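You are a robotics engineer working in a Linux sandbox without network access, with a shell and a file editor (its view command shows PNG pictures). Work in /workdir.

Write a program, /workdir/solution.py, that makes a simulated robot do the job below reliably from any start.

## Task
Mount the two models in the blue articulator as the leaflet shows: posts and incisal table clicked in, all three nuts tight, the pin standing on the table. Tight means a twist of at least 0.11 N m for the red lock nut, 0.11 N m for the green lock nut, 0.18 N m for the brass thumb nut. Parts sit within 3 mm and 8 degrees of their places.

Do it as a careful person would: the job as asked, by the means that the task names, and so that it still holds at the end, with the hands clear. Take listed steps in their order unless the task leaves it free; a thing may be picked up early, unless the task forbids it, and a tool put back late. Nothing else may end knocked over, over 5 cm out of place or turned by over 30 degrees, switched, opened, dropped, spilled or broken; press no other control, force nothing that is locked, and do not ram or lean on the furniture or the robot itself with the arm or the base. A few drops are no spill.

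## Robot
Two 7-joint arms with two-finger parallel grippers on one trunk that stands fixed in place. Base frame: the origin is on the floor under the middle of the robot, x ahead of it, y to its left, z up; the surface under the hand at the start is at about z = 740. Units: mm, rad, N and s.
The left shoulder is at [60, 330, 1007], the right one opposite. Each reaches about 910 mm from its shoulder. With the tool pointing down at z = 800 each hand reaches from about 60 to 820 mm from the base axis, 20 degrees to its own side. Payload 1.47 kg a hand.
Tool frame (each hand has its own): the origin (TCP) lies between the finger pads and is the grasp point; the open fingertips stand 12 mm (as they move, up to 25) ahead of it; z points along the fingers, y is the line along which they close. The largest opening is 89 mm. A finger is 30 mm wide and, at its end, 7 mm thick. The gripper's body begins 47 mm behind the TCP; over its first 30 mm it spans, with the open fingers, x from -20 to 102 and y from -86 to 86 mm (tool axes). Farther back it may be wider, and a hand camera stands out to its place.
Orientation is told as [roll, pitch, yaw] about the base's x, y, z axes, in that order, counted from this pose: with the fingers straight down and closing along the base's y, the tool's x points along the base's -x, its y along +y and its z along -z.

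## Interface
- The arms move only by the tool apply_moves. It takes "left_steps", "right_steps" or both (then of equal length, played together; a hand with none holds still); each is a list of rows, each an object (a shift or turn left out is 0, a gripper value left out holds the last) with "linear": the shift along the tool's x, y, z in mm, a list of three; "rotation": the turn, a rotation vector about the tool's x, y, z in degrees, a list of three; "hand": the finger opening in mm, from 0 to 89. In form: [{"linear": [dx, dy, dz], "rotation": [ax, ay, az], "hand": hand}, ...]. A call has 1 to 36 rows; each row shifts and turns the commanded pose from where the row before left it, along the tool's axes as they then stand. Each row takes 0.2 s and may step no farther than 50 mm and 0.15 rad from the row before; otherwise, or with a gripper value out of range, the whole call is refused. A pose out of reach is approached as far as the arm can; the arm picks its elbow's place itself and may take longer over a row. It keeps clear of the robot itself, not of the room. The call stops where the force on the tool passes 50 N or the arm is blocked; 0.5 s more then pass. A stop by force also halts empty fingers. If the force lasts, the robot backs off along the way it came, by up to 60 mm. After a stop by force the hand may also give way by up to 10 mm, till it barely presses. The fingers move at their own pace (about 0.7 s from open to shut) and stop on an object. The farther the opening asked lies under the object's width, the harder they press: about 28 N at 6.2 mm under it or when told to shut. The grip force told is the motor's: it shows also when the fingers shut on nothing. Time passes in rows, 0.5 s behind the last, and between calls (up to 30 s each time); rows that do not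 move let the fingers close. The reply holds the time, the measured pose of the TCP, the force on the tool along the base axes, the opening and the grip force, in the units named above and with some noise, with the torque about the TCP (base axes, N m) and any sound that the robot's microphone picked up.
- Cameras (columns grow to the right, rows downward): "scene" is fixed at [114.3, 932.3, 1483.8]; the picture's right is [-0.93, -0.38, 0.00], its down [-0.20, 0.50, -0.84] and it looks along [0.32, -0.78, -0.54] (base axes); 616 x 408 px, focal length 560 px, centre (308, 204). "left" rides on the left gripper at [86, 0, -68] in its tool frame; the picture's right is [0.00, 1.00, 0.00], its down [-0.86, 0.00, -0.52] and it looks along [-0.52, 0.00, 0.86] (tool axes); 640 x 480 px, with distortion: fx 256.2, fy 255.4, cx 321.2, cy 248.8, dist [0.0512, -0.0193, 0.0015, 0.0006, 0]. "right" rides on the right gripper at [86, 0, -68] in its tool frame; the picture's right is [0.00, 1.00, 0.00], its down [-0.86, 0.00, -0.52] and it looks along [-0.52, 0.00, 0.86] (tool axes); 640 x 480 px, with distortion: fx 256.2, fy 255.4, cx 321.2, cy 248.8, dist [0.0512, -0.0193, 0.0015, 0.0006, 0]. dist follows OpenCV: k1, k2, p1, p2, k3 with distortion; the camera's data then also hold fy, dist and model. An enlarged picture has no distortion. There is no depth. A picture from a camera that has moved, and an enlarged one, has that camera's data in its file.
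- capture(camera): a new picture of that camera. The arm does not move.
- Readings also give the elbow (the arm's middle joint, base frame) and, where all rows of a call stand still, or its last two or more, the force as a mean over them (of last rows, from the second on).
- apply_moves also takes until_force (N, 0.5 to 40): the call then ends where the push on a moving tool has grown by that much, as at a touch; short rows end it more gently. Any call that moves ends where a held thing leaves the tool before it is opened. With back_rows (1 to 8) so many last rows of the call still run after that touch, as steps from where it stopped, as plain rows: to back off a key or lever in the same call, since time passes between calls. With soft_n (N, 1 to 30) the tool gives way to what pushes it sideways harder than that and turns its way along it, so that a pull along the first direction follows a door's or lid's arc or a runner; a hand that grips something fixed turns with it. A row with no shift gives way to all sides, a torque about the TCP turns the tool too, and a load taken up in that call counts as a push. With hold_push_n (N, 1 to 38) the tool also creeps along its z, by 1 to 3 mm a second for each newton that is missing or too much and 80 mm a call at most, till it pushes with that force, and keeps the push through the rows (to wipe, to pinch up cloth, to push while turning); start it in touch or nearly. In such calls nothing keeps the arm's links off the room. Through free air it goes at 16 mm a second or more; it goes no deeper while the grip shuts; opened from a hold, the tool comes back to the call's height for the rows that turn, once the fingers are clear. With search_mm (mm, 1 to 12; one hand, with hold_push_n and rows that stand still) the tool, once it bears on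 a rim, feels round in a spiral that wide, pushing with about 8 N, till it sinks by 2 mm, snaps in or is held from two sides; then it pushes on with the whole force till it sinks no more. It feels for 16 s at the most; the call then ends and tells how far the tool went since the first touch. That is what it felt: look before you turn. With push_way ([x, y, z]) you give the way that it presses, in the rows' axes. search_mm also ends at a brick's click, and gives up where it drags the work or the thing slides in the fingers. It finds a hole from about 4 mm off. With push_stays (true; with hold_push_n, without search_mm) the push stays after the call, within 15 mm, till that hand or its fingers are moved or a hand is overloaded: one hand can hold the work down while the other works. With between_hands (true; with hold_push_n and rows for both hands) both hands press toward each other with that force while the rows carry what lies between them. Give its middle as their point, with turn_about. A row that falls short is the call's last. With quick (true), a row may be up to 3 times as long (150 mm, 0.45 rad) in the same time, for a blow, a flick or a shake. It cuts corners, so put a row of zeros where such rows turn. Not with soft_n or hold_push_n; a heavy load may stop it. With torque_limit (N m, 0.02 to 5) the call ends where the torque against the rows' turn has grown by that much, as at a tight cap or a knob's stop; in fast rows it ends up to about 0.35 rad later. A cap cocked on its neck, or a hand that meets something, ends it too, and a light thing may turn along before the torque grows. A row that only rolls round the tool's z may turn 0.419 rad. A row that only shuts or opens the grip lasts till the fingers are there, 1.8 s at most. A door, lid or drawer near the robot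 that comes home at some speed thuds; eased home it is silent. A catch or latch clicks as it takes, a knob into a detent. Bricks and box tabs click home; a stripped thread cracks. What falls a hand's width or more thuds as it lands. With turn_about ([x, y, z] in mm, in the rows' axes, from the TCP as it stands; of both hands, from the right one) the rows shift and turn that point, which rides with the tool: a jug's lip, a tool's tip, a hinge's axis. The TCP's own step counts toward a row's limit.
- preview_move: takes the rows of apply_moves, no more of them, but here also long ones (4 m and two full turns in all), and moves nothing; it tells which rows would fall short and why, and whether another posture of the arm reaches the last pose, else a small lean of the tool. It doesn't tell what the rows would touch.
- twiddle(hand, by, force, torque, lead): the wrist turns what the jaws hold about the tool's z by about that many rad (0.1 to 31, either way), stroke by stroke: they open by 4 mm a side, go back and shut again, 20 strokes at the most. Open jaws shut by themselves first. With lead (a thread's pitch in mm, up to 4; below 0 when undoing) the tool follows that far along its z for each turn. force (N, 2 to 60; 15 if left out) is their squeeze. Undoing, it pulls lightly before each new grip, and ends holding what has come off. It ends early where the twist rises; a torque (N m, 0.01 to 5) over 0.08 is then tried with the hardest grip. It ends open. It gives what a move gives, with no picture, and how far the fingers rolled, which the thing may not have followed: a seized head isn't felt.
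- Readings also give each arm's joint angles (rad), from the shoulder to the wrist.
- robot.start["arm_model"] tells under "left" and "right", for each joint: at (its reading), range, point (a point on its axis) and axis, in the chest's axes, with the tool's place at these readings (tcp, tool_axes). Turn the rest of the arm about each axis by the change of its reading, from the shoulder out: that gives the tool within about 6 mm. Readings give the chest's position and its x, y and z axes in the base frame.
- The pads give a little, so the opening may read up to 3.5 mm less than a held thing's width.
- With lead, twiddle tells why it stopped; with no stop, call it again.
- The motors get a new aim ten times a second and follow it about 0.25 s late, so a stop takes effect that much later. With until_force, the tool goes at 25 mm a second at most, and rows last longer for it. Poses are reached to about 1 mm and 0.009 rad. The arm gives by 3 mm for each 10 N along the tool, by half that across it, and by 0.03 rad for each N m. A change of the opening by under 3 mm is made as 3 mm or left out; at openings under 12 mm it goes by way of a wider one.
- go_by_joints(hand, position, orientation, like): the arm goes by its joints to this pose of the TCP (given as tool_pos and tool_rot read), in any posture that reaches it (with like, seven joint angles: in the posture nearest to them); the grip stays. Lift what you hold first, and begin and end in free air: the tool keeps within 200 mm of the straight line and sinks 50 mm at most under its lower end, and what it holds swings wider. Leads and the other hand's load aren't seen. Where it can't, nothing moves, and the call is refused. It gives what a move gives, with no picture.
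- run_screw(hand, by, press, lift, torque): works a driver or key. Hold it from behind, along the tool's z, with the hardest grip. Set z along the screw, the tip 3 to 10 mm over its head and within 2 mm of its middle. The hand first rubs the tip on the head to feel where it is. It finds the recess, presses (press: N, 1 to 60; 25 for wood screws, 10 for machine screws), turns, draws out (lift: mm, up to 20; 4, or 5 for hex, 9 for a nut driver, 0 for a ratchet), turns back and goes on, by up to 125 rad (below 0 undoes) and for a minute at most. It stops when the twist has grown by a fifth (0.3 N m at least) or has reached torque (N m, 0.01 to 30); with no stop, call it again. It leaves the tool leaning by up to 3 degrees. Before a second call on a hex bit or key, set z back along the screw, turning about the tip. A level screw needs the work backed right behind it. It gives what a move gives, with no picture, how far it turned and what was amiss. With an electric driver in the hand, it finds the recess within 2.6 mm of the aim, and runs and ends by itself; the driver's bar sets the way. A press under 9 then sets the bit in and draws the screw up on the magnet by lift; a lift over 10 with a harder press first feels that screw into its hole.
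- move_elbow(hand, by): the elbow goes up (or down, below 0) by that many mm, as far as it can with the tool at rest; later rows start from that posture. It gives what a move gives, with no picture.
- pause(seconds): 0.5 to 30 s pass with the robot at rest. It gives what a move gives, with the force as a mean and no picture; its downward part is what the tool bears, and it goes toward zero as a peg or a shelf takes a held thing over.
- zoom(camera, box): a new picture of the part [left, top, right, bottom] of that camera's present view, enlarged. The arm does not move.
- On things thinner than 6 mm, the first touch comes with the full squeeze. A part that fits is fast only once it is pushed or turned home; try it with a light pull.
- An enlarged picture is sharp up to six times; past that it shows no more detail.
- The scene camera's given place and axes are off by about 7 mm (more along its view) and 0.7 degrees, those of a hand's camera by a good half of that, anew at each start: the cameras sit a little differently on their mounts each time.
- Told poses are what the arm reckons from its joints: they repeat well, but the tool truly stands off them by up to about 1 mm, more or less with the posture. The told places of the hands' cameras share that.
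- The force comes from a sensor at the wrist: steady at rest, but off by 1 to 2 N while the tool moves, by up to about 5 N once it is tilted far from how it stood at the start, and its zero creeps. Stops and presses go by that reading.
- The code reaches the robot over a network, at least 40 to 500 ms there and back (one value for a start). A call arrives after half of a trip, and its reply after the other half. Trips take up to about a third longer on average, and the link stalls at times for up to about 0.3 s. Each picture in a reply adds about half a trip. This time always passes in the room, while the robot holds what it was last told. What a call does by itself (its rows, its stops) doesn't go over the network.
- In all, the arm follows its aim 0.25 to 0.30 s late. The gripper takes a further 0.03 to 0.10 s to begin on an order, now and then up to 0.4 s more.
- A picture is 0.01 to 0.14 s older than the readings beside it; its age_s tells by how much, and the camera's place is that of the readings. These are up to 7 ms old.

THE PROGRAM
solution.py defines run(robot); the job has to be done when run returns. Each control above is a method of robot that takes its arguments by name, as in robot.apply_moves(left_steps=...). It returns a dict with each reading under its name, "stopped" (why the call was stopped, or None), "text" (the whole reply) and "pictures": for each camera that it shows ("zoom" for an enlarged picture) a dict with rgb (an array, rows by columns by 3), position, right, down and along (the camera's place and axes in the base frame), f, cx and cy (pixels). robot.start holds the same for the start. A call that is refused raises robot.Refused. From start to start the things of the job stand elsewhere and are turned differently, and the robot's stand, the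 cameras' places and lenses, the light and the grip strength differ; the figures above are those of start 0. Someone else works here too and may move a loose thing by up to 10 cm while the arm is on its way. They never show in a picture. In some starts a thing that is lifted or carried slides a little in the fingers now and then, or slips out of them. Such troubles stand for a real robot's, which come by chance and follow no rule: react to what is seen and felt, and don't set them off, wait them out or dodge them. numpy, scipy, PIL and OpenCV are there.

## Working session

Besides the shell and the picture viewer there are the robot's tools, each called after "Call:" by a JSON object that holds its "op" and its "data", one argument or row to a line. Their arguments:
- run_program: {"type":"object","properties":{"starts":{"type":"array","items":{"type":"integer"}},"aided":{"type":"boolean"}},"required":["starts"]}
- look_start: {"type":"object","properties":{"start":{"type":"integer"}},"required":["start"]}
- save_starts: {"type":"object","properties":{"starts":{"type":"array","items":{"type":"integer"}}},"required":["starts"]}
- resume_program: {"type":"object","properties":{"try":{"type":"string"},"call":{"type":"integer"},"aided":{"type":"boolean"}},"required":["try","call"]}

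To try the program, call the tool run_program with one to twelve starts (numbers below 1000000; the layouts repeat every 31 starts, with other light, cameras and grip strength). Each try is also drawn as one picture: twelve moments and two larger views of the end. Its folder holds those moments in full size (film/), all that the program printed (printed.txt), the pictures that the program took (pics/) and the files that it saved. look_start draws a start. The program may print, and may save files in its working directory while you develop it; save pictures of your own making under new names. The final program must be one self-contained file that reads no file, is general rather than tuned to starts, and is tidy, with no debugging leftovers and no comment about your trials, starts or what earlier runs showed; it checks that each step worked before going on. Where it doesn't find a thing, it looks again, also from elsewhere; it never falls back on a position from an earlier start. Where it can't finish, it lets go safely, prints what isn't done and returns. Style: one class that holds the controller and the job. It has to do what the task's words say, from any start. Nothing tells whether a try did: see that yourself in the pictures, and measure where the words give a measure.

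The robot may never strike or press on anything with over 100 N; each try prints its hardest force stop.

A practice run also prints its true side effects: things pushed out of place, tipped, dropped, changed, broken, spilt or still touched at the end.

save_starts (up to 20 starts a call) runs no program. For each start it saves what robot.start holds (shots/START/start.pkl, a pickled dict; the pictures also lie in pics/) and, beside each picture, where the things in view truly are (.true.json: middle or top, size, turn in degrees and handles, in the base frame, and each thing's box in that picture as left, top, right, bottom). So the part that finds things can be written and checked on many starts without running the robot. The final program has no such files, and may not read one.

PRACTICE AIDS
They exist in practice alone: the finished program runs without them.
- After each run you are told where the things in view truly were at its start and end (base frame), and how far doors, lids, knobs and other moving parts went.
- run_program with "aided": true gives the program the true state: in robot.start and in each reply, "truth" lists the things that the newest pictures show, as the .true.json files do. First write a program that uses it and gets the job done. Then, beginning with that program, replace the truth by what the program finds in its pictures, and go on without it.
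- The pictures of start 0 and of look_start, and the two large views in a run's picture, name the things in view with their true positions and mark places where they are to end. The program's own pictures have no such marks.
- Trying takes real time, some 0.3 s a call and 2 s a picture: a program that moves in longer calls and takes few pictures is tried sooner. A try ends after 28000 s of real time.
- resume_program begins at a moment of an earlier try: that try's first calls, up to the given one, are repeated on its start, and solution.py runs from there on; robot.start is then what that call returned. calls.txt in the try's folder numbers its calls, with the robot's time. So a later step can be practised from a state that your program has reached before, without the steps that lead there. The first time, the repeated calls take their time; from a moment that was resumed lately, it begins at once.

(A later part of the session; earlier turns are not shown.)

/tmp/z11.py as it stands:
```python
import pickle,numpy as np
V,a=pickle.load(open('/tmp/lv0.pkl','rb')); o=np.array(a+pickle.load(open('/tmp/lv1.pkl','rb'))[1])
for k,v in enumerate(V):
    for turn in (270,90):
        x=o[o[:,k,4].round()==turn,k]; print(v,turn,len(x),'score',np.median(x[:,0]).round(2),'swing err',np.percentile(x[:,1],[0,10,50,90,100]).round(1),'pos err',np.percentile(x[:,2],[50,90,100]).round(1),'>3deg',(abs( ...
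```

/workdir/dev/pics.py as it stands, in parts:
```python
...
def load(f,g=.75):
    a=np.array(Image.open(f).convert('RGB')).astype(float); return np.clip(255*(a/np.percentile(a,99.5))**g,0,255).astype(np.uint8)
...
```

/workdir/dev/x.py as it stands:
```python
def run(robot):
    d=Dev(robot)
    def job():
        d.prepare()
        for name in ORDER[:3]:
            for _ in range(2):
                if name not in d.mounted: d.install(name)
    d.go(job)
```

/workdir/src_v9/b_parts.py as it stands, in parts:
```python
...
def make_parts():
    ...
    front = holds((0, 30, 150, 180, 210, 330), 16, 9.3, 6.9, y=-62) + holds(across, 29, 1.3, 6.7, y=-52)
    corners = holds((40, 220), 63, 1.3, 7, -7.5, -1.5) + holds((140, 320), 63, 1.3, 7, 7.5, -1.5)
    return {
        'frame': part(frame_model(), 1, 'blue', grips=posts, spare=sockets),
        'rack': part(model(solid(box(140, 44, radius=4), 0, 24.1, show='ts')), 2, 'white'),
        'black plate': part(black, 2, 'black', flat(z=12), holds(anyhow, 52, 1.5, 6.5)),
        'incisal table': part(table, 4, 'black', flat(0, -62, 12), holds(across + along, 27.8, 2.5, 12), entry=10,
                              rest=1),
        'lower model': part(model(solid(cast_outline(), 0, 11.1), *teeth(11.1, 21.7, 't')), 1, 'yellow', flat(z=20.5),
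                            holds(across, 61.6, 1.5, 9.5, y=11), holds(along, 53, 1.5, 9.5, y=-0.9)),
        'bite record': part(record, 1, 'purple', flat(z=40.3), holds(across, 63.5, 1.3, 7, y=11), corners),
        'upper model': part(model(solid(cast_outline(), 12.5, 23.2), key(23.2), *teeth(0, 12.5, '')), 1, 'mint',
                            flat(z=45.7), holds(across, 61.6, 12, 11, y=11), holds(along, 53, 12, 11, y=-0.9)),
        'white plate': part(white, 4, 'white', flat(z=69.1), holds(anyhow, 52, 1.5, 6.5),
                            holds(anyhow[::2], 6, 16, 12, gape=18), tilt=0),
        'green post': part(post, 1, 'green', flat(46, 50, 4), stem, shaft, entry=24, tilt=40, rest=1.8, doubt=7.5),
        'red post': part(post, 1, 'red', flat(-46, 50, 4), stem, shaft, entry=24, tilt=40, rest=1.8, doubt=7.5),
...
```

```bash
cd /workdir && cat src/a_geo.py src/b_parts.py src/c_*.py src/d_dev.py dev/x.py > dev/solution.py && export OMP_NUM_THREADS=1; V="[(0,11.4),(0,11.6),(0,11.8),(1.2,11.6)]"; cd /tmp; (timeout 550 python3 /tmp/z10.py 0 "$V" & timeout 550 python3 /tmp/z10.py 1 "$V"; wait); python3 /tmp/z11.py
```

```text
(0, 11.4) 270 61 score 0.52 swing err [-1.5 -0.7  1.3  2.9  3.2] pos err [0.8 1.3 2. ] >3deg 4
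(0, 11.4) 90 14 score 0.46 swing err [-2.5 -2.2 -1.4 -1.1 -0.9] pos err [1.  1.2 1.5] >3deg 0
(0, 11.6) 270 61 score 0.52 swing err [-1.7 -0.8  1.3  2.3  2.6] pos err [0.7 1.3 2. ] >3deg 0
(0, 11.6) 90 14 score 0.44 swing err [-2.5 -2.3 -1.7 -1.5 -1.5] pos err [1.  1.3 1.6] >3deg 0
(0, 11.8) 270 61 score 0.53 swing err [-1.8 -1.   0.9  1.8  2.3] pos err [0.8 1.3 1.9] >3deg 0
(0, 11.8) 90 14 score 0.43 swing err [-2.9 -2.4 -1.8 -0.4  0.9] pos err [1.1 2.1 2.4] >3deg 0
(1.2, 11.6) 270 61 score 0.52 swing err [-1.6 -0.3  1.5  2.4  2.9] pos err [0.8 1.3 2. ] >3deg 0
(1.2, 11.6) 90 14 score 0.44 swing err [-2.8 -2.6 -1.9 -1.1 -0.9] pos err [1.  1.4 1.6] >3deg 0
```

```bash
cd /workdir && sed -i "s/solid(cast_outline(), 0, 11.1), \*teeth(11.1, 21.7, 't')/solid(cast_outline(), 0, 11.6), *teeth(11.6, 21.7, 't')/" src/b_parts.py && ./build.sh && diff solution.py solution_v9.py; awk 'length>122' solution.py | wc -l; cat /tmp/u9.py | head -60
```

```text
597c597
<         'lower model': part(model(solid(cast_outline(), 0, 11.6), *teeth(11.6, 21.7, 't')), 1, 'yellow', flat(z=20.5),
---
>         'lower model': part(model(solid(cast_outline(), 0, 11.1), *teeth(11.1, 21.7, 't')), 1, 'yellow', flat(z=20.5),
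0
import sys; sys.path.insert(0,'/workdir')
from solution import *
P=make_parts()
MID={'frame':(0,-6.5,10.5),'black plate':(0,0,6),'incisal table':(0,0,7.5),'lower model':(0,-1,11.5),'bite record':(0,-3.8,4),'upper model':(0,-1,14),'white plate':(0,0,15),'green post':(0,3.1,47),'red post':(0,3.1,47),'upper arm':(0,-8.5,8),'green nut':(0,0,7),'red nut':(0,0,7),'brass nut':(0,0,7),'pin':(0,0,43)}
K=['frame','pin','black plate','white plate','lower model','bite record','upper model','upper arm','red post','red nut','green post','green nut','incisal table','brass nut']
N=None
D={20012:[(529,12,750,-87),(473,8,810,0),(536,11,758,-87),(535,11,824,-92),(535,11,772,-88),(532,11,784,-90),(535,11,800,-92),(527,11,825,-87),(586,61,791,-87),(593,61,833,0),(591,-31,791,-87),(599,-31,833,0),(474,8,760,93),(535,11,832,0)],
20013:[(483,-54,750,168),(494,1,810,0),(481,-60,758,167),(482,-60,824,164),(482,-59,772,166),N,(482,-59,800,162),(484,-52,825,168),(516,-122,791,168),(514,-129,833,0),(426,-103,791,168),(424,-110,833,0),(494,0,760,78),(482,-60,832,0)],
20014:[(605,-65,750,-106),(552,-51,810,0),(611,-68,758,73),(611,-68,824,69),(610,-68,772,-108),(607,-67,784,-109),(610,-68,800,-111),(603,-66,825,-106),(674,-38,791,-106),(681,-40,833,0),(649,-126,791,-106),(656,-128,833,0),(551,-51,760,-106),(611,-68,832,0)],
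20015:[(572,-65,750,-84),(517,-71,810,0),(579,-65,758,-85),(579,-66,824,-90),(578,-66,772,-86),(575,-66,784,-87),(578,-66,800,-89),(570,-66,825,-85),(627,-14,791,-83),(634,-13,833,0),(636,-106,791,-84),(643,-105,833,0),(517,-71,760,5),N],
20016:[(569,-23,750,-80),(514,-33,810,0),(576,-22,758,-81),(576,-23,824,94),(575,-23,772,-82),(572,-24,784,-83),(575,-24,800,-85),(567,-24,825,-81),(620,32,791,-80),(627,33,833,0),(636,-59,791,-80),(643,-57,833,0),(515,-33,760,100),(576,-23,832,0)],
20017:[(586,-40,750,-93),(531,-38,810,0),(593,-41,758,87),(592,-41,824,-98),(591,-41,772,-94),(588,-41,784,-96),(592,-41,800,-98),(584,-40,825,-93),(648,3,791,-93),(655,3,833,0),(644,-89,791,-93),(651,-89,833,0),(531,-38,760,-2),N],
20018:[(629,-172,750,-99),(573,-164,810,0),(636,-174,758,-100),(635,-174,824,77),(634,-174,772,-101),(631,-173,784,-102),(634,-173,800,-104),(626,-172,825,-99),(695,-136,791,-99),(702,-137,833,0),(681,-227,791,-99),N,(574,-164,760,82),(635,-174,832,0)],
20019:[(539,-3,750,-101),(485,5,810,0),(546,-5,758,-102),(546,-6,824,-105),(544,-5,772,-102),(541,-4,784,-104),(544,-5,800,-105),(537,-4,825,-101),(606,31,791,-101),(613,29,833,0),(589,-60,791,-101),(596,-61,833,0),(485,7,760,80),(546,-6,832,0)],
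20020:[(486,-95,750,92),(541,-93,810,0),(480,-95,758,-88),(479,-96,824,88),(481,-95,772,92),(484,-96,784,91),(481,-96,800,88),(488,-96,825,92),(429,-143,791,92),(422,-143,833,0),(425,-51,791,92),(418,-51,833,0),(542,-92,760,2),(479,-96,832,0)],
20021:[(611,-2,750,-86),(555,-7,810,0),(617,-2,758,93),(617,-3,824,-91),(616,-2,772,-87),(613,-3,784,-89),(616,-3,800,-90),(609,-3,825,-86),(667,48,791,-86),(674,48,833,0),(674,-44,791,-86),(681,-43,833,0),(556,-6,760,-175),(617,-3,832,0)],
20022:[(563,-43,750,-90),(507,-43,810,0),(570,-43,758,-91),(569,-44,824,-95),(569,-43,772,-91),(566,-43,784,-93),(568,-43,800,-95),(561,-43,825,-90),(623,2,791,-90),(630,2,833,0),(623,-90,791,-92),(630,-90,833,0),(508,-43,760,180),(569,-44,832,0)],
20023:[(534,-123,750,-77),(480,-136,810,0),(540,-122,758,102),(540,-123,824,-83),(539,-123,772,-79),(536,-123,784,-81),(539,-123,800,-82),(532,-124,825,-78),(582,-66,791,-77),(589,-64,833,0),(602,-155,791,-77),(609,-154,833,0),(480,-136,760,-168),N]}
for s,rows in D.items():
    W={k:flat(*r[:3],r[3]*DEG)@pose(-np.array(MID[k])) for k,r in zip(K,rows) if r}
    E={k:inv(P[k].seat)@inv(W['frame'])@W[k] for k in ORDER if k in W}
    d={k:np.linalg.norm(T[:3,3]) for k,T in E.items()}; a={k:abs(wrap(yaw_of(T),2*np.pi/P[k].fold))/DEG for k,T in E.items() if P[k].fold}
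    print(s,'worst %.1f mm (%s), %.0f deg (%s)'%(max(d.values()),max(d,key=d.get),max(a.values()),max(a,key=a.get)),'not listed:',[k for k in ORDER if k not in W])
```

Call:
{"op": "run_program", "data": {
  "starts": [20012]
}}

```text
start 20012: the program ran to its end; ended at 1829 s after 708 calls; force stops 0; side effects: none; picture: runs/059_start20012/film.png
truly, at the start (base frame, mm): articulator frame middle [564.0, 6.0, 750.0], turned -94.0 degrees; incisal pin middle [668.0, 170.0, 789.0], turned -76.0 degrees; black mounting plate middle [546.0, 213.0, 746.0], turned 55.0 degrees; white mounting plate middle [785.0, 290.0, 755.0], turned -34.0 degrees; yellow lower model middle [361.0, 231.0, 752.0], turned -63.0 degrees; purple bite record middle [397.0, 24.0, 744.0], turned 167.0 degrees; green upper model middle [374.0, -62.0, 754.0], turned -5.0 degrees; upper arm middle [648.0, -174.0, 748.0], turned -11.0 degrees; red post middle [659.0, 216.0, 793.0], turned -76.0 degrees; red lock nut middle [473.0, 224.0, 747.0], turned 136.0 degrees; green post middle [647.0, 266.0, 793.0], turned -76.0 degrees; green lock nut middle [548.0, -203.0, 747.0], turned -4.0 degrees; incisal table middle [450.0, -87.0, 747.0], turned 57.0 degrees; brass thumb nut middle [455.0, -238.0, 747.0], turned -27.0 degrees; small steel ring middle [499.0, 395.0, 767.0], turned -90.0 degrees; yellow silicone ring middle [584.0, 395.0, 767.0], turned -90.0 degrees
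truly, at the end (base frame, mm): articulator frame middle [564.0, 6.0, 750.0], turned -94.0 degrees; incisal pin middle [508.0, 9.0, 810.0], turned -34.0 degrees; black mounting plate middle [570.0, 5.0, 758.0], turned -95.0 degrees; white mounting plate middle [570.0, 5.0, 824.0], turned -99.0 degrees; yellow lower model middle [569.0, 5.0, 772.0], turned -96.0 degrees; purple bite record middle [566.0, 5.0, 784.0], turned -98.0 degrees; green upper model middle [569.0, 4.0, 800.0], turned -99.0 degrees; upper arm middle [561.0, 5.0, 825.0], turned -94.0 degrees; red post middle [626.0, 48.0, 791.0], turned -94.0 degrees; red lock nut middle [634.0, 47.0, 833.0], turned 136.0 degrees; green post middle [620.0, -44.0, 791.0], turned -94.0 degrees; green lock nut middle [627.0, -45.0, 833.0], turned -39.0 degrees; incisal table middle [509.0, 10.0, 760.0], turned 86.0 degrees; brass thumb nut middle [570.0, 5.0, 832.0], turned -39.0 degrees; large steel ring middle [499.0, 475.0, 767.0], turned -90.0 degrees; left incisor segment middle [519.0, -436.0, 765.0], turned -90.0 degrees
All parts are mounted.
```

Call:
{"op": "run_program", "data": {
  "starts": [20024,20025,20026,20027,20028,20029,20030,20031,20032,20033,20034,20035]
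}}

```text
start 20024: the program ran to its end; ended at 1851 s after 757 calls; force stops 0; side effects: none; picture: runs/060_start20024/film.png
truly, at the start (base frame, mm): articulator frame middle [621.0, -63.0, 750.0], turned -19.0 degrees; incisal pin middle [767.0, 67.0, 789.0], turned -79.0 degrees; black mounting plate middle [479.0, 70.0, 746.0], turned 125.0 degrees; white mounting plate middle [434.0, 188.0, 755.0], turned -18.0 degrees; yellow lower model middle [605.0, 101.0, 752.0], turned -152.0 degrees; purple bite record middle [458.0, -350.0, 744.0], turned -32.0 degrees; green upper model middle [450.0, -35.0, 754.0], turned -85.0 degrees; upper arm middle [703.0, -296.0, 748.0], turned 137.0 degrees; red post middle [760.0, 114.0, 793.0], turned -79.0 degrees; red lock nut middle [550.0, -189.0, 747.0], turned 179.0 degrees; green post middle [750.0, 165.0, 793.0], turned -79.0 degrees; green lock nut middle [767.0, -172.0, 747.0], turned 54.0 degrees; incisal table middle [450.0, -209.0, 747.0], turned -86.0 degrees; brass thumb nut middle [354.0, -289.0, 747.0], turned 22.0 degrees; small steel ring middle [549.0, 295.0, 767.0], turned -90.0 degrees; yellow silicone ring middle [634.0, 295.0, 767.0], turned -90.0 degrees
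truly, at the end (base frame, mm): articulator frame middle [607.0, -72.0, 750.0], turned -18.0 degrees; incisal pin middle [591.0, -125.0, 810.0], turned -77.0 degrees; black mounting plate middle [610.0, -66.0, 758.0], turned 161.0 degrees; white mounting plate middle [611.0, -66.0, 824.0], turned 157.0 degrees; yellow lower model middle [610.0, -67.0, 772.0], turned -21.0 degrees; purple bite record middle [609.0, -70.0, 784.0], turned -22.0 degrees; green upper model middle [610.0, -67.0, 800.0], turned -23.0 degrees; upper arm middle [608.0, -74.0, 825.0], turned -19.0 degrees; red post middle [583.0, -1.0, 791.0], turned -18.0 degrees; red lock nut middle [585.0, 6.0, 833.0], turned -80.0 degrees; green post middle [670.0, -30.0, 791.0], turned -18.0 degrees; green lock nut middle [672.0, -23.0, 833.0], turned 65.0 degrees; incisal table middle [590.0, -125.0, 760.0], turned -18.0 degrees; brass thumb nut middle [611.0, -66.0, 832.0], turned -9.0 degrees; left incisor segment middle [570.0, -536.0, 765.0], turned -90.0 degrees; bridge die middle [569.0, -502.0, 763.0], turned -90.0 degrees
All parts are mounted.

start 20025: the program ran to its end; ended at 1396 s after 550 calls; force stops 0; side effects: none; picture: runs/060_start20025/film.png
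truly, at the start (base frame, mm): articulator frame middle [604.0, -88.0, 750.0], turned -109.0 degrees; incisal pin middle [701.0, 41.0, 789.0], turned -83.0 degrees; black mounting plate middle [486.0, 130.0, 746.0], turned 75.0 degrees; white mounting plate middle [574.0, 183.0, 755.0], turned -109.0 degrees; yellow lower model middle [419.0, 15.0, 752.0], turned -102.0 degrees; purple bite record middle [459.0, -263.0, 744.0], turned 32.0 degrees; green upper model middle [400.0, -103.0, 754.0], turned 126.0 degrees; upper arm middle [622.0, -332.0, 748.0], turned -91.0 degrees; red post middle [698.0, 88.0, 793.0], turned -83.0 degrees; red lock nut middle [329.0, -11.0, 747.0], turned 23.0 degrees; green post middle [692.0, 140.0, 793.0], turned -83.0 degrees; green lock nut middle [675.0, -227.0, 747.0], turned -177.0 degrees; incisal table middle [735.0, -93.0, 747.0], turned 46.0 degrees; brass thumb nut middle [565.0, 60.0, 747.0], turned 150.0 degrees; small steel ring middle [499.0, 295.0, 767.0], turned -90.0 degrees; yellow silicone ring middle [584.0, 295.0, 767.0], turned -90.0 degrees
truly, at the end (base frame, mm): articulator frame middle [605.0, -87.0, 750.0], turned -108.0 degrees; incisal pin middle [552.0, -69.0, 810.0], turned -48.0 degrees; black mounting plate middle [611.0, -89.0, 758.0], turned 71.0 degrees; white mounting plate middle [611.0, -88.0, 824.0], turned -113.0 degrees; yellow lower model middle [610.0, -89.0, 772.0], turned -110.0 degrees; purple bite record middle [607.0, -87.0, 784.0], turned -112.0 degrees; green upper model middle [610.0, -88.0, 800.0], turned -114.0 degrees; upper arm middle [603.0, -86.0, 825.0], turned -108.0 degrees; red post middle [676.0, -62.0, 791.0], turned -108.0 degrees; red lock nut middle [683.0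, -64.0, 833.0], turned 130.0 degrees; green post middle [647.0, -149.0, 791.0], turned -108.0 degrees; green lock nut middle [654.0, -152.0, 833.0], turned 165.0 degrees; brass thumb nut middle [611.0, -88.0, 832.0], turned -178.0 degrees; left incisor segment middle [520.0, -536.0, 765.0], turned -90.0 degrees; bridge die middle [519.0, -502.0, 763.0], turned -90.0 degrees; three-tooth segment middle [520.0, -468.0, 765.0], turned -90.0 degrees
All parts are mounted.

start 20026: the program ran to its end; ended at 1545 s after 540 calls; force stops 0; side effects: none; picture: runs/060_start20026/film.png
truly, at the start (base frame, mm): articulator frame middle [556.0, -57.0, 750.0], turned -84.0 degrees; incisal pin middle [695.0, 70.0, 789.0], turned -105.0 degrees; black mounting plate middle [565.0, 76.0, 746.0], turned -110.0 degrees; white mounting plate middle [596.0, 182.0, 755.0], turned -55.0 degrees; yellow lower model middle [397.0, 199.0, 752.0], turned 79.0 degrees; purple bite record middle [401.0, -307.0, 744.0], turned 52.0 degrees; green upper model middle [722.0, -86.0, 754.0], turned -23.0 degrees; upper arm middle [618.0, -245.0, 748.0], turned 172.0 degrees; red post middle [710.0, 115.0, 793.0], turned -105.0 degrees; red lock nut middle [421.0, -68.0, 747.0], turned 64.0 degrees; green post middle [723.0, 165.0, 793.0], turned -105.0 degrees; green lock nut middle [467.0, 70.0, 747.0], turned 162.0 degrees; incisal table middle [506.0, -157.0, 747.0], turned -2.0 degrees; brass thumb nut middle [361.0, -57.0, 747.0], turned 157.0 degrees; small steel ring middle [499.0, 345.0, 767.0], turned -90.0 degrees; premolar die middle [519.0, -384.0, 763.0], turned -90.0 degrees
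truly, at the end (base frame, mm): articulator frame middle [556.0, -57.0, 750.0], turned -84.0 degrees; incisal pin middle [501.0, -62.0, 810.0], turned -55.0 degrees; black mounting plate middle [563.0, -57.0, 758.0], turned -85.0 degrees; white mounting plate middle [562.0, -56.0, 824.0], turned -89.0 degrees; yellow lower model middle [562.0, -57.0, 772.0], turned -86.0 degrees; purple bite record middle [559.0, -57.0, 784.0], turned -87.0 degrees; green upper model middle [562.0, -56.0, 800.0], turned -89.0 degrees; upper arm middle [554.0, -57.0, 825.0], turned -84.0 degrees; red post middle [611.0, -5.0, 791.0], turned -84.0 degrees; red lock nut middle [618.0, -4.0, 833.0], turned 14.0 degrees; green post middle [620.0, -97.0, 791.0], turned -84.0 degrees; green lock nut middle [627.0, -96.0, 833.0], turned 108.0 degrees; incisal table middle [501.0, -63.0, 760.0], turned 6.0 degrees; brass thumb nut middle [562.0, -56.0, 832.0], turned -173.0 degrees; left incisor segment middle [520.0, -486.0, 765.0], turned -90.0 degrees; bridge die middle [519.0, -452.0, 763.0], turned -90.0 degrees
All parts are mounted.

start 20027: the program ran to its end; ended at 1892 s after 638 calls; force stops 0; side effects: none; picture: runs/060_start20027/film.png
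truly, at the start (base frame, mm): articulator frame middle [698.0, -184.0, 750.0], turned -94.0 degrees; incisal pin middle [809.0, 17.0, 789.0], turned -62.0 degrees; black mounting plate middle [509.0, -201.0, 746.0], turned 110.0 degrees; white mounting plate middle [594.0, -74.0, 755.0], turned 8.0 degrees; yellow lower model middle [473.0, 47.0, 752.0], turned -131.0 degrees; purple bite record middle [656.0, -465.0, 744.0], turned 171.0 degrees; green upper model middle [668.0, 61.0, 754.0], turned 28.0 degrees; upper arm middle [754.0, -354.0, 748.0], turned -91.0 degrees; red post middle [789.0, 60.0, 793.0], turned -62.0 degrees; red lock nut middle [595.0, -294.0, 747.0], turned 19.0 degrees; green post middle [765.0, 106.0, 793.0], turned -62.0 degrees; green lock nut middle [489.0, -350.0, 747.0], turned 19.0 degrees; incisal table middle [521.0, -479.0, 747.0], turned -144.0 degrees; brass thumb nut middle [488.0, -127.0, 747.0], turned -92.0 degrees; blue sprue base middle [599.0, 545.0, 751.0], turned -90.0 degrees; premolar die middle [619.0, -534.0, 763.0], turned -90.0 degrees
truly, at the end (base frame, mm): articulator frame middle [653.0, -191.0, 750.0], turned -95.0 degrees; incisal pin middle [597.0, -187.0, 810.0], turned -36.0 degrees; white mounting plate middle [659.0, -193.0, 824.0], turned 79.0 degrees; yellow lower model middle [658.0, -193.0, 772.0], turned -97.0 degrees; green upper model middle [658.0, -193.0, 800.0], turned -100.0 degrees; upper arm middle [650.0, -192.0, 825.0], turned -96.0 degrees; red post middle [716.0, -151.0, 791.0], turned -95.0 degrees; green post middle [708.0, -242.0, 791.0], turned -95.0 degrees; incisal table middle [597.0, -187.0, 760.0], turned 85.0 degrees; premolar die middle [619.0, -534.0, 763.0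], turned -90.0 degrees; three-tooth segment middle [619.0, -569.0, 765.0], turned -90.0 degrees; blue sprue base middle [599.0, 545.0, 751.0], turned -90.0 degrees; bridge die middle [619.0, -602.0, 763.0], turned -90.0 degrees; die rack middle [619.0, -585.0, 749.0], turned -90.0 degrees; left incisor segment middle [619.0, -636.0, 765.0], turned -90.0 degrees; ring carrier middle [649.0, 410.0, 747.0], turned -90.0 degrees
All parts are mounted.

start 20028: the program ran to its end; ended at 1532 s after 634 calls; force stops 0; side effects: none; picture: runs/060_start20028/film.png
truly, at the start (base frame, mm): articulator frame middle [666.0, 50.0, 750.0], turned -92.0 degrees; incisal pin middle [774.0, 186.0, 789.0], turned -63.0 degrees; black mounting plate middle [479.0, 59.0, 746.0], turned -13.0 degrees; white mounting plate middle [607.0, 155.0, 755.0], turned 88.0 degrees; yellow lower model middle [552.0, 254.0, 752.0], turned -61.0 degrees; purple bite record middle [418.0, -98.0, 744.0], turned -87.0 degrees; green upper model middle [805.0, -42.0, 754.0], turned -56.0 degrees; upper arm middle [720.0, -205.0, 748.0], turned 91.0 degrees; red post middle [755.0, 229.0, 793.0], turned -63.0 degrees; red lock nut middle [550.0, 83.0, 747.0], turned 86.0 degrees; green post middle [731.0, 275.0, 793.0], turned -63.0 degrees; green lock nut middle [832.0, -172.0, 747.0], turned 140.0 degrees; incisal table middle [558.0, -124.0, 747.0], turned -20.0 degrees; brass thumb nut middle [657.0, -97.0, 747.0], turned 117.0 degrees; small steel ring middle [599.0, 395.0, 767.0], turned -90.0 degrees; large steel ring middle [599.0, 475.0, 767.0], turned -90.0 degrees
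truly, at the end (base frame, mm): articulator frame middle [609.0, 23.0, 750.0], turned -91.0 degrees; incisal pin middle [554.0, 23.0, 810.0], turned -30.0 degrees; black mounting plate middle [615.0, 23.0, 758.0], turned -92.0 degrees; white mounting plate middle [616.0, 23.0, 824.0], turned 85.0 degrees; yellow lower model middle [614.0, 22.0, 772.0], turned -92.0 degrees; purple bite record middle [611.0, 23.0, 784.0], turned -93.0 degrees; green upper model middle [614.0, 23.0, 800.0], turned -96.0 degrees; upper arm middle [607.0, 23.0, 825.0], turned -91.0 degrees; red post middle [669.0, 68.0, 791.0], turned -91.0 degrees; red lock nut middle [676.0, 68.0, 833.0], turned -65.0 degrees; green post middle [668.0, -24.0, 791.0], turned -91.0 degrees; green lock nut middle [675.0, -24.0, 833.0], turned 49.0 degrees; incisal table middle [554.0, 24.0, 760.0], turned 0.0 degrees; brass thumb nut middle [616.0, 23.0, 832.0], turned -77.0 degrees; large steel ring middle [599.0, 475.0, 767.0], turned -90.0 degrees; left incisor segment middle [619.0, -436.0, 765.0], turned -90.0 degrees
All parts are mounted.

start 20029: the program ran to its end; ended at 1577 s after 594 calls; force stops 0; side effects: none; picture: runs/060_start20029/film.png
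truly, at the start (base frame, mm): articulator frame middle [716.0, -276.0, 750.0], turned -91.0 degrees; incisal pin middle [750.0, -85.0, 789.0], turned -87.0 degrees; black mounting plate middle [407.0, -75.0, 746.0], turned -46.0 degrees; white mounting plate middle [627.0, 122.0, 755.0], turned 72.0 degrees; yellow lower model middle [636.0, 29.0, 752.0], turned -94.0 degrees; purple bite record middle [494.0, -80.0, 744.0], turned -86.0 degrees; green upper model middle [606.0, -113.0, 754.0], turned -100.0 degrees; upper arm middle [775.0, -438.0, 748.0], turned -135.0 degrees; red post middle [750.0, -39.0, 793.0], turned -87.0 degrees; red lock nut middle [457.0, -278.0, 747.0], turned 30.0 degrees; green post middle [747.0, 13.0, 793.0], turned -87.0 degrees; green lock nut middle [536.0, -310.0, 747.0], turned 133.0 degrees; incisal table middle [437.0, -345.0, 747.0], turned -41.0 degrees; brass thumb nut middle [602.0, -221.0, 747.0], turned 154.0 degrees; premolar die middle [619.0, -534.0, 763.0], turned -90.0 degrees; small steel ring middle [599.0, 195.0, 767.0], turned -90.0 degrees
truly, at the end (base frame, mm): articulator frame middle [674.0, -277.0, 750.0], turned -93.0 degrees; incisal pin middle [618.0, -276.0, 810.0], turned -122.0 degrees; black mounting plate middle [680.0, -278.0, 758.0], turned -93.0 degrees; white mounting plate middle [680.0, -279.0, 824.0], turned -98.0 degrees; yellow lower model middle [679.0, -278.0, 772.0], turned -94.0 degrees; purple bite record middle [676.0, -279.0, 784.0], turned -95.0 degrees; green upper model middle [679.0, -279.0, 800.0], turned -97.0 degrees; upper arm middle [672.0, -279.0, 825.0], turned -93.0 degrees; red post middle [735.0, -234.0, 791.0], turned -93.0 degrees; red lock nut middle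 [743.0, -235.0, 833.0], turned -28.0 degrees; green post middle [731.0, -326.0, 791.0], turned -93.0 degrees; green lock nut middle [739.0, -326.0, 833.0], turned 70.0 degrees; incisal table middle [619.0, -275.0, 760.0], turned -93.0 degrees; brass thumb nut middle [680.0, -279.0, 832.0], turned 22.0 degrees; premolar die middle [619.0, -534.0, 763.0], turned -90.0 degrees; three-tooth segment middle [620.0, -568.0, 765.0], turned -90.0 degrees
All parts are mounted.

start 20030: the program ran to its end; ended at 1459 s after 610 calls; force stops 0; side effects: none; picture: runs/060_start20030/film.png
truly, at the start (base frame, mm): articulator frame middle [628.0, 8.0, 750.0], turned -89.0 degrees; incisal pin middle [700.0, 112.0, 789.0], turned -99.0 degrees; black mounting plate middle [468.0, 134.0, 746.0], turned 41.0 degrees; white mounting plate middle [708.0, 308.0, 755.0], turned 21.0 degrees; yellow lower model middle [571.0, 268.0, 752.0], turned -111.0 degrees; purple bite record middle [410.0, -134.0, 744.0], turned -14.0 degrees; green upper model middle [500.0, 36.0, 754.0], turned -76.0 degrees; upper arm middle [701.0, -231.0, 748.0], turned -99.0 degrees; red post middle [710.0, 157.0, 793.0], turned -99.0 degrees; red lock nut middle [777.0, 62.0, 747.0], turned 82.0 degrees; green post middle [718.0, 208.0, 793.0], turned -99.0 degrees; green lock nut middle [512.0, -264.0, 747.0], turned 67.0 degrees; incisal table middle [548.0, 134.0, 747.0], turned 152.0 degrees; brass thumb nut middle [742.0, -68.0, 747.0], turned 20.0 degrees; small steel ring middle [549.0, 395.0, 767.0], turned -90.0 degrees; premolar die middle [569.0, -334.0, 763.0], turned -90.0 degrees
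truly, at the end (base frame, mm): articulator frame middle [618.0, -3.0, 750.0], turned -90.0 degrees; incisal pin middle [562.0, -3.0, 810.0], turned 0.0 degrees; black mounting plate middle [625.0, -3.0, 758.0], turned 89.0 degrees; white mounting plate middle [624.0, -3.0, 824.0], turned -94.0 degrees; yellow lower model middle [623.0, -3.0, 772.0], turned -91.0 degrees; purple bite record middle [620.0, -3.0, 784.0], turned -92.0 degrees; green upper model middle [623.0, -3.0, 800.0], turned -94.0 degrees; upper arm middle [615.0, -3.0, 825.0], turned -90.0 degrees; red post middle [678.0, 43.0, 791.0], turned -90.0 degrees; red lock nut middle [685.0, 43.0, 833.0], turned 173.0 degrees; green post middle [678.0, -49.0, 791.0], turned -90.0 degrees; green lock nut middle [685.0, -49.0, 833.0], turned 67.0 degrees; incisal table middle [563.0, -3.0, 760.0], turned 91.0 degrees; brass thumb nut middle [624.0, -3.0, 832.0], turned 66.0 degrees; large steel ring middle [549.0, 475.0, 767.0], turned -90.0 degrees; left incisor segment middle [569.0, -436.0, 765.0], turned -90.0 degrees
All parts are mounted.

start 20031: the program ran to its end; ended at 1364 s after 554 calls; force stops 0; side effects: none; picture: runs/060_start20031/film.png
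truly, at the start (base frame, mm): articulator frame middle [563.0, -93.0, 750.0], turned -92.0 degrees; incisal pin middle [706.0, -36.0, 789.0], turned -86.0 degrees; black mounting plate middle [393.0, -90.0, 746.0], turned -176.0 degrees; white mounting plate middle [560.0, 167.0, 755.0], turned -149.0 degrees; yellow lower model middle [350.0, 44.0, 752.0], turned -104.0 degrees; purple bite record middle [472.0, -258.0, 744.0], turned -96.0 degrees; green upper model middle [499.0, 74.0, 754.0], turned -83.0 degrees; upper arm middle [668.0, -333.0, 748.0], turned -17.0 degrees; red post middle [706.0, 11.0, 793.0], turned -86.0 degrees; red lock nut middle [447.0, -177.0, 747.0], turned -3.0 degrees; green post middle [703.0, 63.0, 793.0], turned -86.0 degrees; green lock nut middle [573.0, 46.0, 747.0], turned -115.0 degrees; incisal table middle [632.0, -202.0, 747.0], turned 165.0 degrees; brass thumb nut middle [355.0, -205.0, 747.0], turned -67.0 degrees; small steel ring middle [499.0, 245.0, 767.0], turned -90.0 degrees; large steel ring middle [499.0, 325.0, 767.0], turned -90.0 degrees
truly, at the end (base frame, mm): articulator frame middle [564.0, -93.0, 750.0], turned -93.0 degrees; incisal pin middle [508.0, -90.0, 810.0], turned -93.0 degrees; black mounting plate middle [570.0, -93.0, 758.0], turned -94.0 degrees; white mounting plate middle [570.0, -94.0, 824.0], turned -98.0 degrees; yellow lower model middle [569.0, -93.0, 772.0], turned -94.0 degrees; purple bite record middle [566.0, -94.0, 784.0], turned -95.0 degrees; green upper model middle [569.0, -94.0, 800.0], turned -97.0 degrees; upper arm middle [562.0, -93.0, 825.0], turned -93.0 degrees; red post middle [625.0, -49.0, 791.0], turned -92.0 degrees; red lock nut middle [632.0,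 -50.0, 833.0], turned -66.0 degrees; green post middle [621.0, -141.0, 791.0], turned -93.0 degrees; green lock nut middle [628.0, -142.0, 833.0], turned -172.0 degrees; incisal table middle [508.0, -90.0, 760.0], turned 178.0 degrees; brass thumb nut middle [570.0, -94.0, 832.0], turned -23.0 degrees; three-tooth segment middle [520.0, -518.0, 765.0], turned -90.0 degrees; bridge die middle [519.0, -552.0, 763.0], turned -90.0 degrees
All parts are mounted.

start 20032: the program ran to its end; ended at 1351 s after 575 calls; force stops 0; side effects: none; picture: runs/060_start20032/film.png
truly, at the start (base frame, mm): articulator frame middle [567.0, -115.0, 750.0], turned -99.0 degrees; incisal pin middle [689.0, 14.0, 789.0], turned -90.0 degrees; black mounting plate middle [574.0, -237.0, 746.0], turned 179.0 degrees; white mounting plate middle [758.0, 101.0, 755.0], turned 108.0 degrees; yellow lower model middle [428.0, 9.0, 752.0], turned -62.0 degrees; purple bite record middle [700.0, -242.0, 744.0], turned -111.0 degrees; green upper model middle [598.0, 44.0, 754.0], turned 176.0 degrees; upper arm middle [688.0, -364.0, 748.0], turned -176.0 degrees; red post middle [692.0, 60.0, 793.0], turned -90.0 degrees; red lock nut middle [361.0, -156.0, 747.0], turned -110.0 degrees; green post middle [692.0, 112.0, 793.0], turned -90.0 degrees; green lock nut middle [466.0, -317.0, 747.0], turned 141.0 degrees; incisal table middle [685.0, -115.0, 747.0], turned -58.0 degrees; brass thumb nut middle [578.0, 144.0, 747.0], turned -41.0 degrees; small steel ring middle [499.0, 245.0, 767.0], turned -90.0 degrees; large steel ring middle [499.0, 325.0, 767.0], turned -90.0 degrees
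truly, at the end (base frame, mm): articulator frame middle [568.0, -114.0, 750.0], turned -99.0 degrees; incisal pin middle [512.0, -105.0, 810.0], turned -69.0 degrees; black mounting plate middle [574.0, -116.0, 758.0], turned -100.0 degrees; white mounting plate middle [573.0, -116.0, 824.0], turned 76.0 degrees; yellow lower model middle [573.0, -116.0, 772.0], turned -100.0 degrees; purple bite record middle [570.0, -116.0, 784.0], turned -102.0 degrees; green upper model middle [573.0, -116.0, 800.0], turned -104.0 degrees; upper arm middle [565.0, -114.0, 825.0], turned -100.0 degrees; red post middle [634.0, -79.0, 791.0], turned -99.0 degrees; red lock nut middle [641.0, -80.0, 833.0], turned -1.0 degrees; green post middle [619.0, -170.0, 791.0], turned -99.0 degrees; green lock nut middle [626.0, -171.0, 833.0], turned 71.0 degrees; incisal table middle [513.0, -105.0, 760.0], turned -9.0 degrees; brass thumb nut middle [573.0, -116.0, 832.0], turned -91.0 degrees; three-tooth segment middle [520.0, -518.0, 765.0], turned -90.0 degrees; bridge die middle [519.0, -552.0, 763.0], turned -90.0 degrees
All parts are mounted.

start 20033: the program ran to its end; ended at 1411 s after 603 calls; force stops 0; side effects: none; picture: runs/060_start20033/film.png
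truly, at the start (base frame, mm): articulator frame middle [601.0, -82.0, 750.0], turned -87.0 degrees; incisal pin middle [753.0, -6.0, 789.0], turned -94.0 degrees; black mounting plate middle [434.0, -90.0, 746.0], turned 143.0 degrees; white mounting plate middle [594.0, 196.0, 755.0], turned 0.0 degrees; yellow lower model middle [383.0, 113.0, 752.0], turned -110.0 degrees; purple bite record middle [394.0, -214.0, 744.0], turned -69.0 degrees; green upper model middle [608.0, 54.0, 754.0], turned 64.0 degrees; upper arm middle [740.0, -293.0, 748.0], turned -90.0 degrees; red post middle [759.0, 41.0, 793.0], turned -94.0 degrees; red lock nut middle [591.0, -182.0, 747.0], turned 39.0 degrees; green post middle [762.0, 93.0, 793.0], turned -94.0 degrees; green lock nut middle [631.0, -338.0, 747.0], turned 128.0 degrees; incisal table middle [536.0, -240.0, 747.0], turned 0.0 degrees; brass thumb nut middle [471.0, 59.0, 747.0], turned -78.0 degrees; small steel ring middle [549.0, 295.0, 767.0], turned -90.0 degrees; premolar die middle [569.0, -434.0, 763.0], turned -90.0 degrees
truly, at the end (base frame, mm): articulator frame middle [602.0, -81.0, 750.0], turned -89.0 degrees; incisal pin middle [545.0, -83.0, 810.0], turned -118.0 degrees; black mounting plate middle [608.0, -81.0, 758.0], turned -89.0 degrees; white mounting plate middle [608.0, -81.0, 824.0], turned 87.0 degrees; yellow lower model middle [607.0, -82.0, 772.0], turned -90.0 degrees; purple bite record middle [604.0, -81.0, 784.0], turned -92.0 degrees; green upper model middle [607.0, -81.0, 800.0], turned -94.0 degrees; upper arm middle [599.0, -81.0, 825.0], turned -89.0 degrees; red post middle [660.0, -34.0, 791.0], turned -89.0 degrees; red lock nut middle [667.0, -34.0, 833.0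], turned 45.0 degrees; green post middle [662.0, -126.0, 791.0], turned -89.0 degrees; green lock nut middle [669.0, -126.0, 833.0], turned -142.0 degrees; incisal table middle [546.0, -83.0, 760.0], turned -89.0 degrees; brass thumb nut middle [607.0, -81.0, 832.0], turned -167.0 degrees; left incisor segment middle [570.0, -536.0, 765.0], turned -90.0 degrees; bridge die middle [569.0, -502.0, 763.0], turned -90.0 degrees
All parts are mounted.

start 20034: the program ran to its end; ended at 3038 s after 1219 calls; force stops 0; side effects: none; picture: runs/060_start20034/film.png
truly, at the start (base frame, mm): articulator frame middle [613.0, -139.0, 750.0], turned -85.0 degrees; incisal pin middle [717.0, -20.0, 789.0], turned -74.0 degrees; black mounting plate middle [461.0, -30.0, 746.0], turned 175.0 degrees; white mounting plate middle [697.0, 158.0, 755.0], turned -68.0 degrees; yellow lower model middle [408.0, 81.0, 752.0], turned -93.0 degrees; purple bite record middle [407.0, -230.0, 744.0], turned 72.0 degrees; green upper model middle [600.0, 30.0, 754.0], turned 102.0 degrees; upper arm middle [651.0, -390.0, 748.0], turned -91.0 degrees; red post middle [707.0, 26.0, 793.0], turned -74.0 degrees; red lock nut middle [476.0, -179.0, 747.0], turned -148.0 degrees; green post middle [693.0, 76.0, 793.0], turned -74.0 degrees; green lock nut middle [611.0, -250.0, 747.0], turned -73.0 degrees; incisal table middle [754.0, -401.0, 747.0], turned -158.0 degrees; brass thumb nut middle [752.0, -149.0, 747.0], turned 77.0 degrees; premolar die middle [569.0, -484.0, 763.0], turned -90.0 degrees; three-tooth segment middle [569.0, -519.0, 765.0], turned -90.0 degrees
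truly, at the end (base frame, mm): articulator frame middle [613.0, -139.0, 750.0], turned -86.0 degrees; incisal pin middle [558.0, -143.0, 810.0], turned -115.0 degrees; black mounting plate middle [620.0, -138.0, 758.0], turned 94.0 degrees; white mounting plate middle [619.0, -138.0, 824.0], turned 89.0 degrees; yellow lower model middle [619.0, -139.0, 772.0], turned -87.0 degrees; purple bite record middle [616.0, -138.0, 784.0], turned -89.0 degrees; green upper model middle [619.0, -138.0, 800.0], turned -90.0 degrees; upper arm middle [611.0, -139.0, 825.0], turned -86.0 degrees; red post middle [669.0, -88.0, 791.0], turned -86.0 degrees; red lock nut middle [676.0, -88.0, 833.0], turned 158.0 degrees; green post middle [676.0, -180.0, 791.0], turned -86.0 degrees; green lock nut middle [683.0, -180.0, 833.0], turned -123.0 degrees; incisal table middle [558.0, -143.0, 760.0], turned -86.0 degrees; brass thumb nut middle [619.0, -138.0, 832.0], turned 7.0 degrees; three-tooth segment middle [569.0, -519.0, 765.0], turned -90.0 degrees; bridge die middle [569.0, -552.0, 763.0], turned -90.0 degrees
All parts are mounted.

start 20035: the program ran to its end; ended at 1492 s after 606 calls; force stops 0; side effects: none; picture: runs/060_start20035/film.png
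truly, at the start (base frame, mm): articulator frame middle [629.0, -24.0, 750.0], turned -98.0 degrees; incisal pin middle [758.0, 102.0, 789.0], turned -77.0 degrees; black mounting plate middle [625.0, 137.0, 746.0], turned 171.0 degrees; white mounting plate middle [630.0, 229.0, 755.0], turned -46.0 degrees; yellow lower model middle [451.0, 229.0, 752.0], turned -156.0 degrees; purple bite record middle [459.0, -169.0, 744.0], turned 45.0 degrees; green upper model middle [472.0, -27.0, 754.0], turned -41.0 degrees; upper arm middle [694.0, -207.0, 748.0], turned -138.0 degrees; red post middle [750.0, 148.0, 793.0], turned -77.0 degrees; red lock nut middle [430.0, 136.0, 747.0], turned 16.0 degrees; green post middle [738.0, 198.0, 793.0], turned -77.0 degrees; green lock nut middle [744.0, 11.0, 747.0], turned 71.0 degrees; incisal table middle [400.0, -277.0, 747.0], turned -152.0 degrees; brass thumb nut middle [349.0, -164.0, 747.0], turned -15.0 degrees; small steel ring middle [549.0, 345.0, 767.0], turned -90.0 degrees; yellow silicone ring middle [634.0, 345.0, 767.0], turned -90.0 degrees
truly, at the end (base frame, mm): articulator frame middle [617.0, -14.0, 750.0], turned -88.0 degrees; incisal pin middle [560.0, -16.0, 810.0], turned -28.0 degrees; black mounting plate middle [623.0, -14.0, 758.0], turned -89.0 degrees; white mounting plate middle [623.0, -14.0, 824.0], turned -93.0 degrees; yellow lower model middle [622.0, -14.0, 772.0], turned -90.0 degrees; purple bite record middle [619.0, -14.0, 784.0], turned -91.0 degrees; green upper model middle [622.0, -14.0, 800.0], turned -93.0 degrees; upper arm middle [614.0, -14.0, 825.0], turned -88.0 degrees; red post middle [675.0, 34.0, 791.0], turned -88.0 degrees; red lock nut middle [682.0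, 34.0, 833.0], turned 22.0 degrees; green post middle [678.0, -58.0, 791.0], turned -89.0 degrees; left incisor segment middle [570.0, -486.0, 765.0], turned -90.0 degrees; large steel ring middle [549.0, 425.0, 767.0], turned -90.0 degrees; bridge die middle [569.0, -452.0, 763.0], turned -90.0 degrees; three-tooth segment middle [570.0, -418.0, 765.0], turned -90.0 degrees; ring carrier middle [599.0, 560.0, 747.0], turned -90.0 degrees
All parts are mounted.
```

```bash
cd /workdir && cp solution.py solution_v10.py && rm -rf src_v10 && cp -r src src_v10 && python3 - <<'E'
import re
s=open('/tmp/u9.py').read()
head=s[:s.index('D={')]; tail=s[s.index('for s,rows in D.items()'):]
D='''D={20012:[(564,6,750,-94),(508,9,810,0),(570,5,758,-95),(570,5,824,-99),(569,5,772,-96),(566,5,784,-98),(569,4,800,-99),(561,5,825,-94),(626,48,791,-94),(634,47,833,0),(620,-44,791,-94),(627,-45,833,0),(509,10,760,86),(570,5,832,0)],
20024:[(607,-72,750,-18),(591,-125,810,0),(610,-66,758,161),(611,-66,824,157),(610,-67,772,-21),(609,-70,784,-22),(610,-67,800,-23),(608,-74,825,-19),(583,-1,791,-18),(585,6,833,0),(670,-30,791,-18),(672,-23,833,0),(590,-125,760,-18),(611,-66,832,0)],
20025:[(605,-87,750,-108),(552,-69,810,0),(611,-89,758,71),(611,-88,824,-113),(610,-89,772,-110),(607,-87,784,-112),(610,-88,800,-114),(603,-86,825,-108),(676,-62,791,-108),(683,-64,833,0),(647,-149,791,-108),(654,-152,833,0),N,(611,-88,832,0)],
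20026:[(556,-57,750,-84),(501,-62,810,0),(563,-57,758,-85),(562,-56,824,-89),(562,-57,772,-86),(559,-57,784,-87),(562,-56,800,-89),(554,-57,825,-84),(611,-5,791,-84),(618,-4,833,0),(620,-97,791,-84),(627,-96,833,0),(501,-63,760,6),(562,-56,832,0)],
20027:[(653,-191,750,-95),(597,-187,810,0),N,(659,-193,824,79),(658,-193,772,-97),N,(658,-193,800,-100),(650,-192,825,-96),(716,-151,791,-95),N,(708,-242,791,-95),N,(597,-187,760,85),N],
20028:[(609,23,750,-91),(554,23,810,0),(615,23,758,-92),(616,23,824,85),(614,22,772,-92),(611,23,784,-93),(614,23,800,-96),(607,23,825,-91),(669,68,791,-91),(676,68,833,0),(668,-24,791,-91),(675,-24,833,0),(554,24,760,0),(616,23,832,0)],
20029:[(674,-277,750,-93),(618,-276,810,0),(680,-278,758,-93),(680,-279,824,-98),(679,-278,772,-94),(676,-279,784,-95),(679,-279,800,-97),(672,-279,825,-93),(735,-234,791,-93),(743,-235,833,0),(731,-326,791,-93),(739,-326,833,0),(619,-275,760,-93),(680,-279,832,0)],
20030:[(618,-3,750,-90),(562,-3,810,0),(625,-3,758,89),(624,-3,824,-94),(623,-3,772,-91),(620,-3,784,-92),(623,-3,800,-94),(615,-3,825,-90),(678,43,791,-90),(685,43,833,0),(678,-49,791,-90),(685,-49,833,0),(563,-3,760,91),(624,-3,832,0)],
20031:[(564,-93,750,-93),(508,-90,810,0),(570,-93,758,-94),(570,-94,824,-98),(569,-93,772,-94),(566,-94,784,-95),(569,-94,800,-97),(562,-93,825,-93),(625,-49,791,-92),(632,-50,833,0),(621,-141,791,-93),(628,-142,833,0),(508,-90,760,178),(570,-94,832,0)],
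20032:[(568,-114,750,-99),(512,-105,810,0),(574,-116,758,-100),(573,-116,824,76),(573,-116,772,-100),(570,-116,784,-102),(573,-116,800,-104),(565,-114,825,-100),(634,-79,791,-99),(641,-80,833,0),(619,-170,791,-99),(626,-171,833,0),(513,-105,760,-9),(573,-116,832,0)],
20033:[(602,-81,750,-89),(545,-83,810,0),(608,-81,758,-89),(608,-81,824,87),(607,-82,772,-90),(604,-81,784,-92),(607,-81,800,-94),(599,-81,825,-89),(660,-34,791,-89),(667,-34,833,0),(662,-126,791,-89),(669,-126,833,0),(546,-83,760,-89),(607,-81,832,0)],
20034:[(613,-139,750,-86),(558,-143,810,0),(620,-138,758,94),(619,-138,824,89),(619,-139,772,-87),(616,-138,784,-89),(619,-138,800,-90),(611,-139,825,-86),(669,-88,791,-86),(676,-88,833,0),(676,-180,791,-86),(683,-180,833,0),(558,-143,760,-86),(619,-138,832,0)],
20035:[(617,-14,750,-88),(560,-16,810,0),(623,-14,758,-89),(623,-14,824,-93),(622,-14,772,-90),(619,-14,784,-91),(622,-14,800,-93),(614,-14,825,-88),(675,34,791,-88),(682,34,833,0),(678,-58,791,-89),N,N,N]}
'''
open('/tmp/u10.py','w').write(head+D+tail)
E
python3 /tmp/u10.py; cat /tmp/mz.py; ls runs/060_start20034 runs/060_start20034/film; head -5 runs/060_start20034/calls.txt
```

```text
import glob,json,sys
import numpy as np
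from PIL import Image, ImageDraw
run=sys.argv[1]; items=[tuple(map(int,a.split(':'))) for a in sys.argv[2:]]
def zooms(s): return sorted(glob.glob(f'/workdir/runs/{run}_start{s}/pics/*zoom*.png'),key=lambda f:int(f.split('/')[-1].split('_')[0]))
W=Image.new('RGB',(5*300,225*((len(items)+4)//5)))
for i,(s,k) in enumerate(items):
    ts=[l.split() for l in open(f'/workdir/runs/{run}_start{s}/calls.txt') if 'zoom' in l]
    f=zooms(s)[k]; im=np.array(Image.open(f).convert('RGB').resize((300,225))).astype(float); im=Image.fromarray(np.clip(255*(im/np.percentile(im,99))**.75,0,255).astype(np.uint8))
    ImageDraw.Draw(im).text((4,4),f'{s} k{k} #{ts[k][0]} {ts[k][1]}s',fill=(255,0,0)); W.paste(im,(300*(i%5),225*(i//5)))
W.save('/tmp/m.png')
runs/060_start20034:
calls.txt
film
film.png
pics
printed.txt
solution.py

runs/060_start20034/film:
00_0s.png
01_53s.png
02_128s.png
03_203s.png
04_423s.png
05_701s.png
06_987s.png
07_1248s.png
08_1742s.png
09_2141s.png
10_2864s.png
11_3038s.png
1 6.9 s go_by_joints
2 11.6 s apply_moves
3 14.0 s go_by_joints
4 17.5 s apply_moves
5 17.6 s zoom
Traceback (most recent call last):
  File "/tmp/u10.py", line 6, in <module>
    20025:[(605,-87,750,-108),(552,-69,810,0),(611,-89,758,71),(611,-88,824,-113),(610,-89,772,-110),(607,-87,784,-112),(610,-88,800,-114),(603,-86,825,-108),(676,-62,791,-108),(683,-64,833,0),(647,-149,791,-108),(654,-152,833,0),N,(611,-88,832,0)],
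                                                                                                                                                                                                                                      ^
NameError: name 'N' is not defined
```

```bash
cd /workdir && python3 - <<'E'
import glob,json,re
for r in sorted(glob.glob('runs/059_start*')+glob.glob('runs/060_start*')):
    fs=sorted(glob.glob(r+'/pics/*zoom*.json'),key=lambda f:int(re.match(r'\d+',f.split('/')[-1])[0]))
    wide=[k for k,f in enumerate(fs) if json.load(open(f))['f']<262]
    print(r[5:],len(fs),'wide:',wide)
E
```

```text
059_start20012 162 wide: [0, 2, 3, 4, 15, 33, 35, 36, 76, 77, 78, 79, 80, 95, 96, 97, 98, 99, 119, 120, 121, 122, 123]
060_start20024 171 wide: [0, 2, 3, 4, 15, 26, 36, 39, 69, 70, 71, 72, 73, 92, 93, 94, 95, 96, 112, 113, 114, 115, 116]
060_start20025 119 wide: [0, 2, 3, 4, 15, 27, 36, 38]
060_start20026 123 wide: [0, 2, 3, 4, 15, 26, 37, 39, 48]
060_start20027 157 wide: [0, 1, 3, 4, 15, 25, 38, 43, 76, 77, 78, 79, 80, 114, 115, 116, 117, 118]
060_start20028 136 wide: [0, 2, 4, 6, 18, 29, 41, 43, 61]
060_start20029 128 wide: [0, 1, 2, 3, 14, 24, 34, 37, 56]
060_start20030 130 wide: [0, 2, 3, 4, 15, 27, 39, 40, 57]
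060_start20031 125 wide: [0, 2, 3, 4, 15, 28, 37, 39, 110]
060_start20032 123 wide: [0, 2, 3, 4, 15, 33, 37, 40]
060_start20033 139 wide: [0, 2, 4, 5, 17, 29, 38, 41, 72, 116, 117, 118, 119, 120]
060_start20034 293 wide: [0, 2, 3, 4, 15, 26, 36, 40, 50, 54, 55, 56, 57, 58, 66, 67, 68, 69, 70, 78, 79, 80, 81, 82, 90, 91, 92, 93, 94, 103, 104, 105, 106, 107, 115, 116, 117, 118, 119, 127, 128, 129, 130, 131, 139, 140, 141, 142, 143, 151, 152, 153, 154, 155, 163, 164, 165, 166, 167, 175, 176, 177, 178, 179, 187, 188, 189, 190, 191, 200, 201, 202, 203, 204]
060_start20035 134 wide: [0, 2, 3, 4, 15, 28, 38, 39, 111, 112, 113, 114, 115]
```

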